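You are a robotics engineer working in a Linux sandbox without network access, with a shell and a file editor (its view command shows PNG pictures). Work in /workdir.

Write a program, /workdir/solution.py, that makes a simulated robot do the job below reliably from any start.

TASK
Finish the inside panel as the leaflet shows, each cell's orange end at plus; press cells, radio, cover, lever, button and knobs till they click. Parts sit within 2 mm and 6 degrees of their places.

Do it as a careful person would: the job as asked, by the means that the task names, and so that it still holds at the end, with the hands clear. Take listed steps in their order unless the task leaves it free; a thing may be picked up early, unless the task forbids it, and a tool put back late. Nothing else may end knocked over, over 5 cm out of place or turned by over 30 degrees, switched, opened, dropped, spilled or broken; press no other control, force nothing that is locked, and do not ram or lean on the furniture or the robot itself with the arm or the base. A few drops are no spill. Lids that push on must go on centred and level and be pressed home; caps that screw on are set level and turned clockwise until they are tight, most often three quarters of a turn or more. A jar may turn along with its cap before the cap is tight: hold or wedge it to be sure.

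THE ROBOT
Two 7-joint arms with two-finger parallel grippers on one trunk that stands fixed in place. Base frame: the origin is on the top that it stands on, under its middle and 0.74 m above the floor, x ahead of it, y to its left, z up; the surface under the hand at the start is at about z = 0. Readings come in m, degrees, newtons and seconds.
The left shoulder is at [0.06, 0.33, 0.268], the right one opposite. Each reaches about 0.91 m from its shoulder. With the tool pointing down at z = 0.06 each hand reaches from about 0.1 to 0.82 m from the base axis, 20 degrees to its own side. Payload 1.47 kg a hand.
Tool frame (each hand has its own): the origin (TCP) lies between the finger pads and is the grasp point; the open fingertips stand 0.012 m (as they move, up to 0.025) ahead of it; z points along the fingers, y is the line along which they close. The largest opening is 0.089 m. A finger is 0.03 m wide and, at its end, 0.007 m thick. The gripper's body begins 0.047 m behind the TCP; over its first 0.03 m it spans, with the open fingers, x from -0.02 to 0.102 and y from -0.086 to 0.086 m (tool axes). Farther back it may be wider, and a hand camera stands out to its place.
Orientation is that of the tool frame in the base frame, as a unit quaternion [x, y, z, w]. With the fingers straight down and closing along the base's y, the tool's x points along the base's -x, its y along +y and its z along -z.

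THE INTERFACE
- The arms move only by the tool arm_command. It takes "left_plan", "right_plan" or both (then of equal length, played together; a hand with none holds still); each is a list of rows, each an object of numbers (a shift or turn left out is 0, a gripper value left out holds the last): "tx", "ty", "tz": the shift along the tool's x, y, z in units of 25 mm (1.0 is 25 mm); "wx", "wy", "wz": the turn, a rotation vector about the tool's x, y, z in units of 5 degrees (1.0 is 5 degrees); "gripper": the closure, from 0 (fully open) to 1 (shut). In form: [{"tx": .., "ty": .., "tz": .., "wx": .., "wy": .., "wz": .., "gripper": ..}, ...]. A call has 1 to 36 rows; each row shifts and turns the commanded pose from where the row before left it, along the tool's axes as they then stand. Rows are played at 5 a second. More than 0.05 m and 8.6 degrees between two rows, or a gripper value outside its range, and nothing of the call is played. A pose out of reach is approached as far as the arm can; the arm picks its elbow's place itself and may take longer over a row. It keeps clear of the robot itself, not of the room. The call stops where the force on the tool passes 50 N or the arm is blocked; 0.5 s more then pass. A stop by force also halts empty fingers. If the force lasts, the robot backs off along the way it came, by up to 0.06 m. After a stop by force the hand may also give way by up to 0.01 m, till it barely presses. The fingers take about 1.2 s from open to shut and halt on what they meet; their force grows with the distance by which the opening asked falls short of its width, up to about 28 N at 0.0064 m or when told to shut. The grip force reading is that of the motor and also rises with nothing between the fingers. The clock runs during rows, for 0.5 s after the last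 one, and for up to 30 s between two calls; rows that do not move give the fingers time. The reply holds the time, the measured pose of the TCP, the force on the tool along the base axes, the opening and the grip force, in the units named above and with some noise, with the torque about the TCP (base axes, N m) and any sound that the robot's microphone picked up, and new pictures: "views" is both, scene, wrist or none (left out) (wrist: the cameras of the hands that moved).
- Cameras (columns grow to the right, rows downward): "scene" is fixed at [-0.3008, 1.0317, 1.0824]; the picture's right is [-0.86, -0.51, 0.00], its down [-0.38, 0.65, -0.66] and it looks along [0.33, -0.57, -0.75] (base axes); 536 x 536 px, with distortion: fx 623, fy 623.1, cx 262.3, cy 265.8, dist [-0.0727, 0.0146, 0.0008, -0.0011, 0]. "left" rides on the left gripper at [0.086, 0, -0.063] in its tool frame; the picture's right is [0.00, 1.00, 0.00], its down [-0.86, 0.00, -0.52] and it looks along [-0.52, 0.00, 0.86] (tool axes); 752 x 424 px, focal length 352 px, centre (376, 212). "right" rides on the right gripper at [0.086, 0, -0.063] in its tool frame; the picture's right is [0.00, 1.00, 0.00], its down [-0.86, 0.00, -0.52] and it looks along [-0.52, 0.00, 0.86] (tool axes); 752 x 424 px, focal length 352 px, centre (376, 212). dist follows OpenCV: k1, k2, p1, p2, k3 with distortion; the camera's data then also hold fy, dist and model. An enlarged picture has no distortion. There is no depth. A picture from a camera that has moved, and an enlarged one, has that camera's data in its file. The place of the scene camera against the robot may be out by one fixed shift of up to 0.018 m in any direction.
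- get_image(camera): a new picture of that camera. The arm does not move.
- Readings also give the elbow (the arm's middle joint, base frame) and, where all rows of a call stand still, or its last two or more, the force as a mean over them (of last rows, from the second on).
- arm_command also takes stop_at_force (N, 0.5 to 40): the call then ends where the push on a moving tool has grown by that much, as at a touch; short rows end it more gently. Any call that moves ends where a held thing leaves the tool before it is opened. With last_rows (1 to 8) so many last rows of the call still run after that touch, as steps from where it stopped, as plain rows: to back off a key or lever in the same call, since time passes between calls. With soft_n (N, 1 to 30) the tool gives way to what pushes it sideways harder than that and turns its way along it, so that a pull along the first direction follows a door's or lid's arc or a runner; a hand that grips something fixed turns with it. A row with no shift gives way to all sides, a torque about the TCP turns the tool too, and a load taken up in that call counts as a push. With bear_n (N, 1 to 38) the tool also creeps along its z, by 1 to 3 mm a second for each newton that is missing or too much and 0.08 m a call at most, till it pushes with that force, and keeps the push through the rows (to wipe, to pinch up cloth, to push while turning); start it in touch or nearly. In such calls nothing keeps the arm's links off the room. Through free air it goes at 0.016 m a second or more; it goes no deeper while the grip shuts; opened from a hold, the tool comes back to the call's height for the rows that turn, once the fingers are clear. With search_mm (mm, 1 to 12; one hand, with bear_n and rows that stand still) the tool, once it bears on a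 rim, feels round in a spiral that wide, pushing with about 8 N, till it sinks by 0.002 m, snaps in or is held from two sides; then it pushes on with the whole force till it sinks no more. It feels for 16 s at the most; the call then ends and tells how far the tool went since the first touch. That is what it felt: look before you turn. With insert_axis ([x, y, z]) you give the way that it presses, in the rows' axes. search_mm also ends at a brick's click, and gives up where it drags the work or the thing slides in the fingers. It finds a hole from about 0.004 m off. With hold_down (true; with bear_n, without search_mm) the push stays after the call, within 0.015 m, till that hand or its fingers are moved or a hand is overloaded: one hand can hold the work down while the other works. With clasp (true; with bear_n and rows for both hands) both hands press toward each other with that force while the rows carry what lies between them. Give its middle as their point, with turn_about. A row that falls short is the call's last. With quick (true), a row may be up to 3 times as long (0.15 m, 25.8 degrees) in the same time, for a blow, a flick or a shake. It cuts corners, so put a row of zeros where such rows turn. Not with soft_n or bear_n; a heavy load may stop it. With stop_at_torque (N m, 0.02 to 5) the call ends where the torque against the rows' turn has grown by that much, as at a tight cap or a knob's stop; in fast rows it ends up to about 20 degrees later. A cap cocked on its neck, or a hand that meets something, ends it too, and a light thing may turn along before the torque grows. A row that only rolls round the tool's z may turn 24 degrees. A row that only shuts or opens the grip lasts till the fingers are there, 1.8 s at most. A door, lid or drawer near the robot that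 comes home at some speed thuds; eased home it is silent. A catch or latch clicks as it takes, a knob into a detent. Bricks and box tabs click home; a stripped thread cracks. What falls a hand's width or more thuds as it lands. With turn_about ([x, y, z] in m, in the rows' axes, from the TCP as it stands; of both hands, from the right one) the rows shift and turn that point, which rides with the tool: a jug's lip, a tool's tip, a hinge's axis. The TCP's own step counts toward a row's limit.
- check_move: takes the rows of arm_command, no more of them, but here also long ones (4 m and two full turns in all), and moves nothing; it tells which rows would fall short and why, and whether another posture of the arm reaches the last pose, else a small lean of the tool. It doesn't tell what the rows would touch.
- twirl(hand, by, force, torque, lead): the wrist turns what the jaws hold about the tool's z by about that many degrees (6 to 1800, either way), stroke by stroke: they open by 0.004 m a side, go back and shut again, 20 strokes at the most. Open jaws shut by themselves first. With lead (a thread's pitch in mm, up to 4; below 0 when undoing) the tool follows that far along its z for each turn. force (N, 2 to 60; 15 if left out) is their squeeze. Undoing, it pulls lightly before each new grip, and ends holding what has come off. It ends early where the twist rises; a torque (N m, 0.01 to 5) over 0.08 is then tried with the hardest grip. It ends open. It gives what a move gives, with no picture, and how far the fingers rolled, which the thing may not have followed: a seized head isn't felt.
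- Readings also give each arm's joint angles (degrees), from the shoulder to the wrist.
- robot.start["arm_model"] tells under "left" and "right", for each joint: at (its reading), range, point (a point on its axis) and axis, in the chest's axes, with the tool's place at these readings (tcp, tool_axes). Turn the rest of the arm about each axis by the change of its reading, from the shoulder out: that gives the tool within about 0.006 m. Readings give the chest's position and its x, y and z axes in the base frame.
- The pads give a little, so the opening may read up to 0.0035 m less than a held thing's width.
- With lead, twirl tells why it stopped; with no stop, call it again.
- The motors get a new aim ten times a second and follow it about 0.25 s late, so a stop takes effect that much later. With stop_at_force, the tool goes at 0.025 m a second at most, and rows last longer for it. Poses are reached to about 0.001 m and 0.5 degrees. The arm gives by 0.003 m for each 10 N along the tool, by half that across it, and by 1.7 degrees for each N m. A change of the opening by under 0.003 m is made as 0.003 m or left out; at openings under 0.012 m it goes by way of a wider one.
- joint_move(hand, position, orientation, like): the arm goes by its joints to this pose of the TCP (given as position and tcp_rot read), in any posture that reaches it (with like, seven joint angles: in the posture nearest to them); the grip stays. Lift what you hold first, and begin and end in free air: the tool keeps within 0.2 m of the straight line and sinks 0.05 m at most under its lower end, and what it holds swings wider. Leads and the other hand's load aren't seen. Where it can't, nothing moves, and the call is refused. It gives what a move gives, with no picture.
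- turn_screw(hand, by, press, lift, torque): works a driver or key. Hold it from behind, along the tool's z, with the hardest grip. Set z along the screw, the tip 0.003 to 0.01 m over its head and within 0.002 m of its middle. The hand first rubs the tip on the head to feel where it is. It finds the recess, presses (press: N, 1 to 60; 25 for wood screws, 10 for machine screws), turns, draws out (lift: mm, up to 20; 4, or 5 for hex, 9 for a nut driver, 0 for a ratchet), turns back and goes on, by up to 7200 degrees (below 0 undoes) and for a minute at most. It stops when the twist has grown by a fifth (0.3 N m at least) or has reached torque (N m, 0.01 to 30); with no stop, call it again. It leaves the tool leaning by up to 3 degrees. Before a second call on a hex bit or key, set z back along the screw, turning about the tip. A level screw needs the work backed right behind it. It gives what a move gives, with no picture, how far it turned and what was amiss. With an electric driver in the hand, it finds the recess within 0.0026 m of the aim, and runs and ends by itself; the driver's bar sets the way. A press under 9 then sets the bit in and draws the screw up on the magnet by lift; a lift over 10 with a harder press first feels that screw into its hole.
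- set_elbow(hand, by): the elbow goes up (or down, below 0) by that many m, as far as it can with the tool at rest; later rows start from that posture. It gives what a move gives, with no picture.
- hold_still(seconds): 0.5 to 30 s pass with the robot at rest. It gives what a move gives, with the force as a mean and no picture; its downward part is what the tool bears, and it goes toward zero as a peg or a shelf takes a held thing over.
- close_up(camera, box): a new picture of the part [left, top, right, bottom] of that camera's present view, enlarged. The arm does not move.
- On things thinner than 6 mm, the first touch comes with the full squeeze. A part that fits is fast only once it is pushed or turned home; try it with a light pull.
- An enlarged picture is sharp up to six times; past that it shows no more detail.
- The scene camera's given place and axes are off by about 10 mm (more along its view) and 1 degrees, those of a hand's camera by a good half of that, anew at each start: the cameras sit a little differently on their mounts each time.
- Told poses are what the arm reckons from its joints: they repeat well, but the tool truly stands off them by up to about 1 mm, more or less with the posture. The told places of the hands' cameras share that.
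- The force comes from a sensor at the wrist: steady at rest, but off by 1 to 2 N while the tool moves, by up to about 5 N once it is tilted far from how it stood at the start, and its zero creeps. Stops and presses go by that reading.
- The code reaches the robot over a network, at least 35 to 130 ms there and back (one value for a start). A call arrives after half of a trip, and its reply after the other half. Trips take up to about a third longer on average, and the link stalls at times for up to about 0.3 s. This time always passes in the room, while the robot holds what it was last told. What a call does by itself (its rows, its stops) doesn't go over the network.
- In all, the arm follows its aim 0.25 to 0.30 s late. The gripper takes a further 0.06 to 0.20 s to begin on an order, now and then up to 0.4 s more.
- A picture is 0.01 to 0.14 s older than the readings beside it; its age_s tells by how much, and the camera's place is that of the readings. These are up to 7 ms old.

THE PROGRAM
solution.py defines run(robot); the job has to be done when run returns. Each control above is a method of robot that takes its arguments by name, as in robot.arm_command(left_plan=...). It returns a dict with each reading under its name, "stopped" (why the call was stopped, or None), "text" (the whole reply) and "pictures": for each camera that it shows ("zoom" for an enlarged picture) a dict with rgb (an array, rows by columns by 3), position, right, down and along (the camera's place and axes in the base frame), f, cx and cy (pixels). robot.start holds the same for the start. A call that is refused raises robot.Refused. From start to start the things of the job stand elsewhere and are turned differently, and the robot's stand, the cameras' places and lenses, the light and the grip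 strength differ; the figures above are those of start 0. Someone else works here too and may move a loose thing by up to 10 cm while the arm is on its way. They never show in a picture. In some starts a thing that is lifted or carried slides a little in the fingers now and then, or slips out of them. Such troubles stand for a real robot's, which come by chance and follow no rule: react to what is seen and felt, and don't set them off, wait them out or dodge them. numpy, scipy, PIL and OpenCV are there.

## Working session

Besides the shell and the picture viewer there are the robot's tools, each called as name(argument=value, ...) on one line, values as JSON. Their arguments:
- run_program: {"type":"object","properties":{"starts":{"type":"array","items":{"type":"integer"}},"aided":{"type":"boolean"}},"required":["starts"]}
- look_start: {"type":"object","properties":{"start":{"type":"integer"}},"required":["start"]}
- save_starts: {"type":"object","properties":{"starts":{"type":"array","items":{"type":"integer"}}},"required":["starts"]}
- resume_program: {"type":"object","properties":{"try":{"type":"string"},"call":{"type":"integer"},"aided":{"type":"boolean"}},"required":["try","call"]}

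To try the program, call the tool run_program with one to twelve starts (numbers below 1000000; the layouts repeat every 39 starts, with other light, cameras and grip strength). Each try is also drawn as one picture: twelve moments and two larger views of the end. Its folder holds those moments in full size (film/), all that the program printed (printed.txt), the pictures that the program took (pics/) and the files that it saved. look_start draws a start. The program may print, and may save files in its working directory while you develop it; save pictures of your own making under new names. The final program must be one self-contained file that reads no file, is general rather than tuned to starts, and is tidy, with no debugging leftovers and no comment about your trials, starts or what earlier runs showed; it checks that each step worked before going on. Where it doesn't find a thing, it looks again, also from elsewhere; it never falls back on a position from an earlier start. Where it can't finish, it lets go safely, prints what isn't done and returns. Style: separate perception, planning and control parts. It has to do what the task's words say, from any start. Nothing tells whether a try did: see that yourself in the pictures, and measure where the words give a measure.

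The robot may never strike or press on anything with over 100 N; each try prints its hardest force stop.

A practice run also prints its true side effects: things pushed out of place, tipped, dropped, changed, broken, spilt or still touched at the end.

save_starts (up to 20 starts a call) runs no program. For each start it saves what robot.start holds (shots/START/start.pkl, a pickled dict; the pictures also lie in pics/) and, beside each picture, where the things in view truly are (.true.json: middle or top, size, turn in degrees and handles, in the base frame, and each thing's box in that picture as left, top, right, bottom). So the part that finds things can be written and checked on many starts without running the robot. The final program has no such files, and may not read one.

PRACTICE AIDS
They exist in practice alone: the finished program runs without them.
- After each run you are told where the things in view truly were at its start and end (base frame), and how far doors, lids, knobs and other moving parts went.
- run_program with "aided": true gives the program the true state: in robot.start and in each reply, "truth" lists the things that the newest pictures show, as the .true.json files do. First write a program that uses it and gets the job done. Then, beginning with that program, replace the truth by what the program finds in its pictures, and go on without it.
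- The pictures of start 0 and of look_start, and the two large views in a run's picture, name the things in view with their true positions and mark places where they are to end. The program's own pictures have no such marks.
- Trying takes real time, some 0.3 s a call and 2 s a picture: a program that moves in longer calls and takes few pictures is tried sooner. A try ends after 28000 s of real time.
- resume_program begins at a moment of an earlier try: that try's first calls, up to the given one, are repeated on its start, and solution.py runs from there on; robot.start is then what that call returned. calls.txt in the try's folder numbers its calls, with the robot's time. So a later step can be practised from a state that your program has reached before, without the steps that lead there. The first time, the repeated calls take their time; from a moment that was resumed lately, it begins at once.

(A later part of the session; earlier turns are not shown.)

```bash
cd /workdir && cat src/d2_room.py src/e1_rig.py src/e2_mover.py src/b3_arm.py
```

```text
# ======================================================================================
# Planning: free room for the hands and ways for the arms
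# ======================================================================================

OTHER = {'left': 'right', 'right': 'left'}
SIDE = {'left': 1, 'right': -1}
JOINT_WEIGHTS = np.array([1, 1, 0.8, 0.8, 0.5, 0.5, 0.3])
GUARD = np.array([0, 10, 32, 26, 26, 26, 26, 0])       # the room that the robot itself keeps round each link
TUCKS = ((-15, 140), (-30, 135), (-20, 115))            # shoulder and elbow angles that draw the hand in and up


class Relief:
    """The heights of the things on the table, one for each square millimetre."""
    CORNER, SIZE = np.array([-300, -1000]), np.array([1200, 2000])

    def __init__(self, things, finger_room):
        heights = np.zeros(self.SIZE, np.float32)
        for thing in things:
            for solid in thing.solids:
                cells = self.cell(carry(thing.pose, solid.corners))
                (x0, y0), (x1, y1) = cells.min(axis=0), cells.max(axis=0) + 1
                places = np.stack(np.mgrid[x0:x1, y0:y1], axis=-1) + self.CORNER
                heights[x0:x1, y0:y1] = np.maximum(heights[x0:x1, y0:y1], solid.roof(thing.pose, places))
        self.heights = heights
        self.for_fingers = cv2.dilate(heights, np.ones((2 * finger_room + 1,) * 2)) + 0.4
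        self.for_body = cv2.dilate(heights, np.ones((13, 13))) + 6

    def cell(self, points):
        return np.clip((points[..., :2] - self.CORNER + 0.5).astype(int), 0, self.SIZE - 1)

    def over(self, heights, points):
        """How far each point lies above the given heights."""
        cells = self.cell(points)
        return points[..., 2] - heights[cells[..., 0], cells[..., 1]]

    def admits(self, tool, gap, opened, back=60):
        """Whether the hand has room at this pose and on its straight way there."""
        fingers, rest = hand_skin(gap, opened)
        tools = np.array([tool @ shift(z=-way) for way in np.linspace(0, back, 1 if tool[2, 2] < -0.99 else 5)])
        return all(self.over(heights, carry(tools, points)).min() > 0 for heights, points in (
            (self.for_fingers, fingers[::17]), (self.for_body, rest), (self.for_fingers, fingers)))

    def may_admit(self, tools, gaps):
        """A quick first test of many tool poses by their fingertips alone."""
        tips = block((-13.5, 0, 13.5), (-1, 1), (1,)) * np.c_[np.ones(len(gaps)), gaps / 2 + 3, tip_reach(gaps)][:, None]
        return self.over(self.for_fingers, carry(tools, tips)).min(axis=-1) > 0


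def hull_planes(thing):
    """The planes of a few simple convex hulls round a thing."""
    hulls = [thing.shape] if thing.kind else thing.shape.solids
    for hull in hulls:
        planes = getattr(hull, 'planes', ())
        if not 0 < len(planes) <= 10:
            planes = np.c_[np.r_[np.eye(3), -np.eye(3)], np.r_[-hull.corners.max(axis=0), hull.corners.min(axis=0)]]
        yield planes @ inverse(thing.pose)


def load_balls(kind, in_tool):
    """Balls round a part in the fingers."""
    centres = carry(in_tool, lattice(kind.shape.low + 3, kind.shape.high - 3, 25))
    return np.c_[centres, np.full(len(centres), 7)]


class Space:
    """The room of one arm among the things on the table, for one or more postures of the other arm."""

    def __init__(self, arm, on_tool, things, others):
        self.arm, self.on_tool = arm, on_tool
        self.other_centres, radii, links = others
        self.other_radii = radii + GUARD[links]
        hulls = [planes for thing in things if thing.shape is not ARM_FOOT for planes in hull_planes(thing)]
        self.planes = np.concatenate(hulls).astype(np.float32)
        self.firsts = np.cumsum([0] + [len(planes) for planes in hulls[:-1]])

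    def clearance(self, postures, hand_too=True):
        """The least free distance for each posture of the other arm and of this; the hand may be left to a relief."""
        centres, radii, links = self.arm.balls(postures, self.on_tool)
        centres = centres.astype(np.float32)
        moving, hand = (links >= 2) & (hand_too | (links < 7)), links == 7
        heights = centres[:, moving] @ self.planes[:, :3].T + self.planes[:, 3]
        world = np.minimum(np.maximum.reduceat(heights, self.firsts, axis=2).min(axis=2), centres[:, moving, 2])
        least = (world - radii[moving]).min(axis=1)
        for inner, outer, guard in ((links <= 1, links >= 5, 0), (links <= 2, hand, 1), (np.isin(links, (3, 4)), hand, 0)):
            guarded = (radii + guard * GUARD[links])[inner]
            least = np.minimum(least, ball_gap(centres[:, inner], guarded, centres[:, outer], radii[outer]))
        return np.minimum(least, [ball_gap(centres, radii, other[None], self.other_radii) for other in self.other_centres])

    def postures(self, tools):
        """For each tool pose a few postures, shape (n, k, 7), and whether they reach it."""
        arm, tools = self.arm, np.asarray(tools)
        wrists = tools[:, :3, 3] - 200 * tools[:, :3, 2] - arm.foot
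        bearing = np.degrees(np.arctan2(wrists[:, 1], wrists[:, 0])) * arm.sense
        styles = np.array([(0, 10, 0, 120, 0, 70, 0), (0, 10, 0, 120, 100, 80, 0), (0, 10, 0, 120, -100, 80, 0),
                           (50, 20, -50, 140, 0, 60, 0), (-50, 20, 50, 140, 0, 60, 0),
                           (20, -20, -20, 150, 150, -60, 0), (-20, -20, 20, 150, -150, -60, 0)])
        seeds = (styles + bearing[:, None, None] * np.eye(7)[0]).reshape(-1, 7)
        targets = np.repeat(tools, len(styles), axis=0)
        turned = arm.tool(seeds)[:, :3, :3].transpose(0, 2, 1) @ targets[:, :3, :3]
        roll = np.arctan2(turned[:, 1, 0] - turned[:, 0, 1], turned[:, 0, 0] + turned[:, 1, 1])
        seeds[:, 6] = np.degrees(roll) * arm.sense
        postures, reached = arm.solve(targets, seeds)
        return postures.reshape(len(tools), -1, 7), reached.reshape(len(tools), -1)

    def strain(self, postures):
        """How far a posture is from an easy one."""
        return (np.abs(postures[..., 2]) / 60 + np.abs(postures[..., 4]) / 120 + np.clip(25 - postures[..., 5], 0, 40) / 7
                + np.maximum(0, 22 - self.arm.slack(postures)) / 8 + np.maximum(0, 45 - postures[..., 3]) / 15)

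    def stands(self, ways, hand_too=False):
        """For each list of tool poses: the postures along it, their cost (infinite where none do), and which
        of the other arm's postures suits them best."""
        ways = np.asarray(ways)
        postures, usable = self.postures(ways[:, 0])
        which = np.nonzero(usable)[0]
        paths, costs, rests = np.zeros((*ways.shape[:2], 7)), np.full(len(ways), np.inf), np.zeros(len(ways), int)
        if not len(which):
            return paths, costs, rests
        steps, least = [postures[usable]], np.full((len(self.other_centres), len(which)), np.inf)
        for k in range(ways.shape[1]):
            if k:
                step, reached = self.arm.solve(ways[which, k], steps[-1], rounds=10, relax=0)
                least[:, ~reached | (np.abs(step - steps[0]).max(axis=1) > 45)] = 0
                steps.append(step)
            least = np.minimum(least, self.clearance(steps[-1], hand_too))
        steps = np.stack(steps, axis=1)
        tight = np.where(least > 6, np.maximum(0, 30 - least) / 8 + np.arange(len(least))[:, None] / 4, np.inf)
        cost = self.strain(steps).max(axis=1) + tight.min(axis=0)
        for k in np.flatnonzero(cost < np.inf):
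            if cost[k] < costs[which[k]]:
                paths[which[k]], costs[which[k]], rests[which[k]] = steps[k], cost[k], tight[:, k].argmin()
        return paths, costs, rests

    def route(self, start, goal, margin=25.0):
        """Postures to pass, by straight lines in the joints, from start to goal; None if no way is found."""
        ends = np.array([start, goal])
        at_ends = self.clearance(ends)[0]

        def free(postures):
            away = np.abs(postures[:, None] - ends) @ JOINT_WEIGHTS
            return self.clearance(postures)[0] > np.minimum(margin, (at_ends - 2 + away / 2).min(axis=1))

        def open_line(a, b):
            line = np.linspace(a, b, int(np.abs(b - a) @ JOINT_WEIGHTS / 2) + 3)
            places = self.arm.tool(line)[:, :3, 3]
            chord = np.linspace(places[0], places[-1], len(line))
            plain = norm(places - chord).max() < 150 and places[:, 2].min() > places[[0, -1], 2].min() - 35
            return plain and free(line[::6]).all() and free(line).all()

        if open_line(start, goal):
            return [goal]
        raised, _ = self.arm.solve(np.array([shift(z=z) @ tool for z in (50, 120, 220) for tool in self.arm.tool(ends)]),
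                                   np.tile(ends, (3, 1)), relax=0)
        tucked = [(swing, shoulder, 0, elbow, 0, 180 - shoulder - elbow, roll) for shoulder, elbow in TUCKS
                  for swing, *_, roll in np.linspace(start, goal, 5)]
        usual = np.r_[raised, (raised[::2] + raised[1::2]) / 2, tucked]
        random = np.random.default_rng(0)
        shares = np.clip(random.uniform(-0.3, 1.3, (400, 1)), 0, 1)
        scatter = random.uniform(0, 1, (400, 1)) ** 2 * random.normal((0, -25, 0, -15, 0, 15, 0), 30, (400, 7))
        for nodes in (usual, np.r_[usual, start + shares * (goal - start) + scatter]):
            usable = free(nodes) & (self.arm.slack(nodes) > 4) & (nodes[:, 5] > min(15, *ends[:, 5]) - 1)
            if way := shortest_way(np.r_[ends, nodes[usable]], open_line):
                return way
        return self.route(start, goal, margin / 2) if margin > 15 else None


def shortest_way(nodes, open_line):
    """The postures to pass from the first node to the second; only the lines that seem to be of use are tested."""
    lengths, checked = norm((nodes[:, None] - nodes) * JOINT_WEIGHTS) ** 1.1 + 25, set()
    for _ in range(400):
        before = dijkstra(lengths, indices=0, return_predecessors=True)[1]
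        path = [1]
        while path[0] > 0:
            path.insert(0, before[path[0]])
        if path[0] < 0:
            break
        for a, b in zip(path, path[1:]):
            if (a, b) not in checked and not open_line(nodes[a], nodes[b]):
                lengths[a, b] = lengths[b, a] = 0
                lengths[:, [a, b]] *= 1.05
                break
            checked.add((a, b))
        else:
            return list(nodes[path[1:]])
    return None


def ball_gap(centres, radii, others, other_radii):
    """The least distance between two sets of balls, for each of n pairs of sets."""
    squares = ((centres ** 2).sum(axis=2)[..., None] + (others ** 2).sum(axis=2)[:, None]
               - 2 * centres @ others.transpose(0, 2, 1))
    return (np.sqrt(np.maximum(squares, 0)) - radii[:, None] - other_radii).min(axis=(1, 2))
# ======================================================================================
# Control: the robot's commands
# ======================================================================================

class Setback(Exception):
    """A step did not go as planned; it may be tried again."""


class Blocked(Setback):
    """An arm cannot go the way that was planned."""


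class GiveUp(Exception):
    """The job cannot be finished."""


class Rig:
    """The robot in millimetres and poses. It keeps the world's record of the arms up to date."""

    def __init__(self, robot, world):
        self.robot, self.world = robot, world
        self.mounts = {hand: CAMERA for hand in OTHER}
        self.readings, self.clicks = {}, 0
        self.note(robot.start)
        self.aims = {hand: self.tool(hand) for hand in OTHER}

    def note(self, reply):
        self.readings.update(reply)
        self.clicks += any(sound in str(reply.get('heard')) for sound in ('snap', 'click'))
        for hand in OTHER:
            self.world.postures[hand] = np.array(self.readings[f'{hand}_joint angles'], float)
            self.world.gaps[hand] = float(np.clip(self.readings[f'{hand}_finger_gap'] * 1000, 0, FULL_GAP))

    def call(self, control, aims=(), **arguments):
        """Aims are the commanded poses that the call should leave; rows count from them, not from the measured ones."""
        try:
            reply = getattr(self.robot, control)(**arguments)
        except self.robot.Refused as refusal:
            raise Blocked(f'the robot refused {control}: {refusal}') from None
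        self.note(reply)
        for hand, aim in dict(aims).items():
            followed = not reply['stopped'] and np.less(apart(aim, self.tool(hand)), (3.5, 1.5)).all()
            self.aims[hand] = aim if followed else self.tool(hand)
        for hand, load in self.world.loads.items():
            if load and abs(self.world.gaps[hand] - load.width) > min(2.5, load.width / 2):
                self.note_slip(hand, load)
        return reply

    def note_slip(self, hand, load):
        """The gap has changed round a load: once the fingers have shut, it tells whether they still hold it."""
        self.note(self.robot.hold_still(seconds=2))
        load.width, load.sound = self.world.gaps[hand], False
        if load.width > 1.2:
            raise Setback(f'the {load.kind.name} has turned in the fingers')
        self.world.loads[hand] = None
        self.world.lose(load.kind, self.tool(hand) @ load.in_tool)
        raise Setback(f'the {load.kind.name} slipped out of the fingers')

    def tool(self, hand):
        rotation = Rotation.from_quat(self.readings[f'{hand}_tcp_rot']).as_matrix()
        return pose(np.array(self.readings[f'{hand}_position']) * 1000, rotation)

    def force(self, hand):
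        return np.array(self.readings[f'{hand}_contact_force'], float)

    @staticmethod
    def steps(corners, step):
        """Shifts and turns that lead straight from each pose to the next, each of at most step mm."""
        poses = corners[:1]
        for start, target in zip(corners, corners[1:]):
            way = untwist(inverse(start) @ target)
            count = int(max(norm(way[:3]) / step, norm(way[3:]) / min(step, 8))) + 1
            poses += [start @ twist(way * (k + 1) / count) for k in range(count)]
        return [untwist(inverse(a) @ b) for a, b in zip(poses, poses[1:])]

    @staticmethod
    def row(step):
        return dict(zip(('tx', 'ty', 'tz', 'wx', 'wy', 'wz'), (step / np.repeat((25, 5), 3)).tolist()))

    def play(self, hand, steps, **options):
        for k in range(0, len(steps), 36):
            aim = functools.reduce(np.matmul, map(twist, steps[k:k + 36]), self.aims[hand])
            reply = self.call('arm_command', {hand: aim}, **{f'{hand}_plan': list(map(self.row, steps[k:k + 36]))}, **options)
            if reply['stopped']:
                break
        return reply

    def slide(self, hand, *targets, step=20.0, pause=0, **options):
        return self.play(hand, self.steps([self.aims[hand], *targets], step) + [np.zeros(6)] * pause, **options)

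    def can_slide(self, hand, *targets):
        """Whether the robot expects to pass these poses, one after the other."""
        rows = list(map(self.row, self.steps([self.aims[hand], *targets], 12)))
        return 'fall short' not in self.robot.check_move(**{f'{hand}_plan': rows[:36]})['text']

    def set_gap(self, hand, gap, pause=0):
        rows = [{'gripper': float(np.clip(1 - gap / FULL_GAP, 0, 1))}] + [{}] * pause
        return self.call('arm_command', {hand: self.aims[hand]}, **{f'{hand}_plan': rows})

    def swing(self, hand, posture, halvings=4):
        """Goes straight in the joints. A way that the robot refuses is gone in halves, a short one by rows."""
        tool = self.world.arms[hand].tool(posture)
        try:
            return self.call('joint_move', {hand: tool}, hand=hand, position=(tool[:3, 3] / 1000).tolist(),
                             orientation=Rotation.from_matrix(tool[:3, :3]).as_quat().tolist(), like=posture.tolist())
        except Blocked:
            if np.abs(posture - self.world.postures[hand]) @ JOINT_WEIGHTS < 35 and self.can_slide(hand, tool):
                return self.slide(hand, tool, step=12)
            if not halvings:
                raise
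        reply = self.swing(hand, (self.world.postures[hand] + posture) / 2, halvings - 1)
        return reply if reply['stopped'] else self.swing(hand, posture, halvings - 1)

    def look(self, hand, points=None, margin=4.0):
        """A picture from the hand's camera, enlarged to show the given points with a margin round them."""
        if points is None:
            picture = self.call('get_image', camera=hand)['pictures'][hand]
        else:
            local = carry(inverse(self.tool(hand) @ self.mounts[hand]), points)
            depth = np.maximum(local[:, 2:], 20)
            pixels = np.concatenate([(local[:, :2] + side * margin) / depth for side in (1, -1)]) * FOCAL + PICTURE / 2
            low, high = np.clip([pixels.min(axis=0), pixels.max(axis=0)], 0, PICTURE)
            half = PICTURE / 2 * np.clip(((high - low) / PICTURE).max(), 1 / 6, 1)
            middle = np.clip((low + high) / 2, half, PICTURE - half)
            box = np.r_[middle - half, middle + half].round().astype(int).tolist()
            picture = self.call('close_up', camera=hand, box=box)['pictures']['zoom']
        return View(picture, self.tool(hand)[:3, 3], self.mounts[hand])
# ======================================================================================
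# Control: the arms' ways
# ======================================================================================

class Mover:
    """Brings the arms to their stands and away again."""

    def __init__(self, rig, planner):
        self.rig, self.planner, self.world = rig, planner, rig.world

    def go(self, hand, posture, slack=2.0):
        if np.abs(self.world.postures[hand] - posture).max() < slack:
            return
        way = self.planner.space(hand).route(self.world.postures[hand], posture)
        if way is None:
            raise Blocked(f'no free way for the {hand} arm')
        for posture in way:
            if self.rig.swing(hand, posture)['stopped']:
                raise Blocked(f'the {hand} arm was stopped on its way')

    def clear(self, hand, posture):
        """Sends an arm to a resting posture, after the other one if that is in its way."""
        with contextlib.suppress(Blocked):
            if self.planner.space(hand).clearance(posture[None]).min() > 15:
                return self.go(hand, posture, slack=8)
        self.go(OTHER[hand], self.planner.rests(OTHER[hand])[0], slack=8)
        return self.go(hand, posture, slack=8)

    def take_up(self, stand):
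        if stand is None:
            raise Blocked('no posture found for the next move')
        if not self.world.loads[stand.hand] and abs(self.world.gaps[stand.hand] - stand.opened) > 1.5:
            self.rig.set_gap(stand.hand, stand.opened)
        try:
            if stand.rest is not None:
                self.clear(OTHER[stand.hand], stand.rest)
            self.go(stand.hand, stand.before)
        except Blocked:
            self.planner.refused.append((stand.hand, stand.tool))
            raise

    def check(self, stand, *targets):
        """Asks the robot whether the hand can go on to these poses; if not, the stand is not planned again."""
        if not self.rig.can_slide(stand.hand, *targets):
            self.planner.refused.append((stand.hand, stand.tool))
            raise Blocked(f'the {stand.hand} hand would not arrive')

    def reach(self, stand, target, step=12.0, tolerance=4.0, **options):
        """A straight move that has to arrive; where it doesn't, the stand is not planned again."""
        self.rig.slide(stand.hand, target, step=step, pause=0 if options else 1, **options)
        if not np.less(apart(self.rig.tool(stand.hand), target), (tolerance, 2.5)).all():
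            self.planner.refused.append((stand.hand, stand.tool))
            raise Blocked(f'the {stand.hand} hand did not arrive')

    def withdraw(self, hand, back=30.0, up=25.0):
        """Back along the fingers, then up."""
        behind = self.rig.aims[hand] @ shift(z=-back)
        self.rig.slide(hand, behind, shift(z=up) @ behind, step=12)

    def park(self):
        for hand in OTHER:
            self.clear(hand, self.planner.rests(hand)[0])
# ======================================================================================
# Models: the arms
# ======================================================================================

FOLDED = np.array([0, 0, 0, 180, 0, 0, 0.0])

# Chains of balls (x, y, z, radius) round each link of the folded right arm, measured from its foot; the left arm
# is its mirror image. The foot and the fingers also have the larger balls that the robot itself keeps free.
LINK_CHAINS = [
    [[(0, 0, 20, 48), (0, 0, 140, 48)], [(-50, 0, 35, 30), (-70, 0, 35, 28)], [(-24, 0, 82, 64), (14, 0, 85, 64)]],
    [[(0, 0, 170, 48), (0, 0, 268, 50), (0, 45, 268, 48)]],
    [[(0, 70, 268, 50), (0, 70, 385, 50), (0, 0, 385, 48)]],
    [[(0, 0, 420, 44), (0, 0, 480, 44), (52, 25, 561, 46), (52, -20, 561, 44)]],
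    [[(52, -62, 561, 46), (130, -62, 525, 44), (130, -62, 425, 44), (130, 0, 425, 44)]],
    [[(130, 0, 385, 41), (130, 0, 218, 41)]],
    [[(130, 58, 218, 42), (206, 10, 210, 42), (206, 0, 150, 42)]],
]
# The same for the hand, in the tool frame.
HAND_CHAINS = [
    [(0, 0, -140, 42), (2, 0, -85, 40)], [(2, -35, -72, 32), (2, 35, -72, 32)], [(-42, 0, -103, 28)],
    [(45, 0, -112, 22), (92, 0, -82, 29)],
]


def ball_chain(stations, pitch=24.0):
    stations = np.array(stations, float)
    runs = [np.linspace(a, b, int(norm(b[:3] - a[:3]) / pitch) + 2)[1:] for a, b in zip(stations, stations[1:])]
    return np.concatenate([stations[:1], *runs])


def hand_balls(gap):
    """Balls (x, y, z, radius) that cover the hand, in the tool frame."""
    out, tip = gap / 2, tip_reach(gap)
    fingers = [(x, side * (out + y), z, radius) for side in (1, -1) for x, y, z, radius in (
        (0, 0, tip - 14, 29), (0, 12, tip - 48, 21), (0, 22, -62, 24))]
    return np.concatenate([ball_chain(chain) for chain in HAND_CHAINS] + [fingers])


class Arm:
    """Forward and inverse kinematics for many postures at once."""

    def __init__(self, model, chest):
        self.limits = np.array(model['range'], float)
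        self.zero = np.array(model['at'], float)
        self.points = carry(chest, np.array(model['point']) * 1000)
        self.axes = unit(np.array(model['axis']) @ chest[:3, :3].T)
        axes = Rotation.from_matrix(np.array(model['tool_axes']).T).as_matrix()
        self.tool_at_zero = chest @ pose(np.array(model['tcp']) * 1000, axes)
        self.foot = self.points[0] * [1, 1, 0]
        self.sense = np.sign(self.axes[0, 2])
        unfold = [inverse(link) @ shift(*self.foot) for link in self.links(FOLDED[None])[0]]
        chains = [(k, ball_chain(chain)) for k, link in enumerate(LINK_CHAINS) for chain in link]
        self.link_of = np.concatenate([[k] * len(balls) for k, balls in chains])
        self.centres = np.concatenate([carry(unfold[k], balls[:, :3] * (1, self.sense, 1)) for k, balls in chains])
        self.radii = np.concatenate([balls[:, 3] for _, balls in chains])

    def links(self, postures):
        """How each link (the foot first) has moved from the reference posture: (n, 8, 4, 4)."""
        angles = np.radians(postures - self.zero)
        links = np.tile(np.eye(4), (len(postures), 8, 1, 1))
        for k, (axis, point) in enumerate(zip(self.axes, self.points)):
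            cross = np.cross(np.eye(3), axis)
            sin, cos = np.sin(angles[:, k, None, None]), np.cos(angles[:, k, None, None])
            joint = links[:, k + 1]
            joint[:, :3, :3] += sin * cross + (1 - cos) * (cross @ cross)
            joint[:, :3, 3] = point - joint[:, :3, :3] @ point
            links[:, k + 1] = links[:, k] @ joint
        return links

    def tool(self, postures):
        return (self.links(np.atleast_2d(postures))[:, 7] @ self.tool_at_zero).reshape(*np.shape(postures)[:-1], 4, 4)

    def balls(self, postures, on_tool):
        """Centres (n, m, 3), radii and link numbers of the balls round the arm and of those on its tool."""
        links = self.links(postures)
        link_of = np.r_[self.link_of, np.full(len(on_tool), 7)]
        centres = np.r_[self.centres, carry(self.tool_at_zero, on_tool[:, :3])]
        moved = links[:, link_of]
        centres = np.einsum('nmij,mj->nmi', moved[..., :3, :3], centres) + moved[..., :3, 3]
        return centres, np.r_[self.radii, on_tool[:, 3]], link_of

    def solve(self, targets, seeds, rounds=30, relax=0.3):
        """Postures near the seeds for the tool poses, relaxed toward an upright elbow, and whether they reach."""
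        q = np.array(seeds, float)
        for count in range(rounds + 1):
            links = self.links(q)
            tools = links[:, 7] @ self.tool_at_zero
            spin = Rotation.from_matrix(targets[..., :3, :3] @ tools[:, :3, :3].transpose(0, 2, 1)).as_rotvec()
            error = np.c_[(targets[..., :3, 3] - tools[:, :3, 3]) / 300, spin]
            if count == rounds:
                return q, (norm(error) < 0.004) & (self.slack(q) > 3)
            axes = np.einsum('nkij,kj->nki', links[:, :7, :3, :3], self.axes)
            points = np.einsum('nkij,kj->nki', links[:, :7, :3, :3], self.points) + links[:, :7, :3, 3]
            columns = np.concatenate([np.cross(axes, tools[:, None, :3, 3] - points) / 300, axes], axis=2)
            rows = columns.transpose(0, 2, 1)
            wish = 3 * (np.clip(q, self.limits[:, 0] + 20, self.limits[:, 1] - 20) - q) - q * [0, 0, 1, 0, 0, 0, 0]
            wish = np.radians(wish) * relax * (count < rounds - 5)
            effort = np.linalg.solve(rows @ columns + 0.002 * np.eye(6), error[..., None] - rows @ wish[..., None])
            step = np.degrees(wish + (columns @ effort)[..., 0])
            q += step * np.minimum(1, 25 / np.maximum(np.abs(step).max(axis=1, keepdims=True), 1e-9))
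            q[:, ::2] = (q[:, ::2] + 180) % 360 - 180
            q[:, 1::2] = np.clip(q[:, 1::2], *self.limits[1::2].T)

    def slack(self, postures):
        """Angle left to the nearest joint limit."""
        return np.minimum(postures - self.limits[:, 0], self.limits[:, 1] - postures).min(axis=-1)
```

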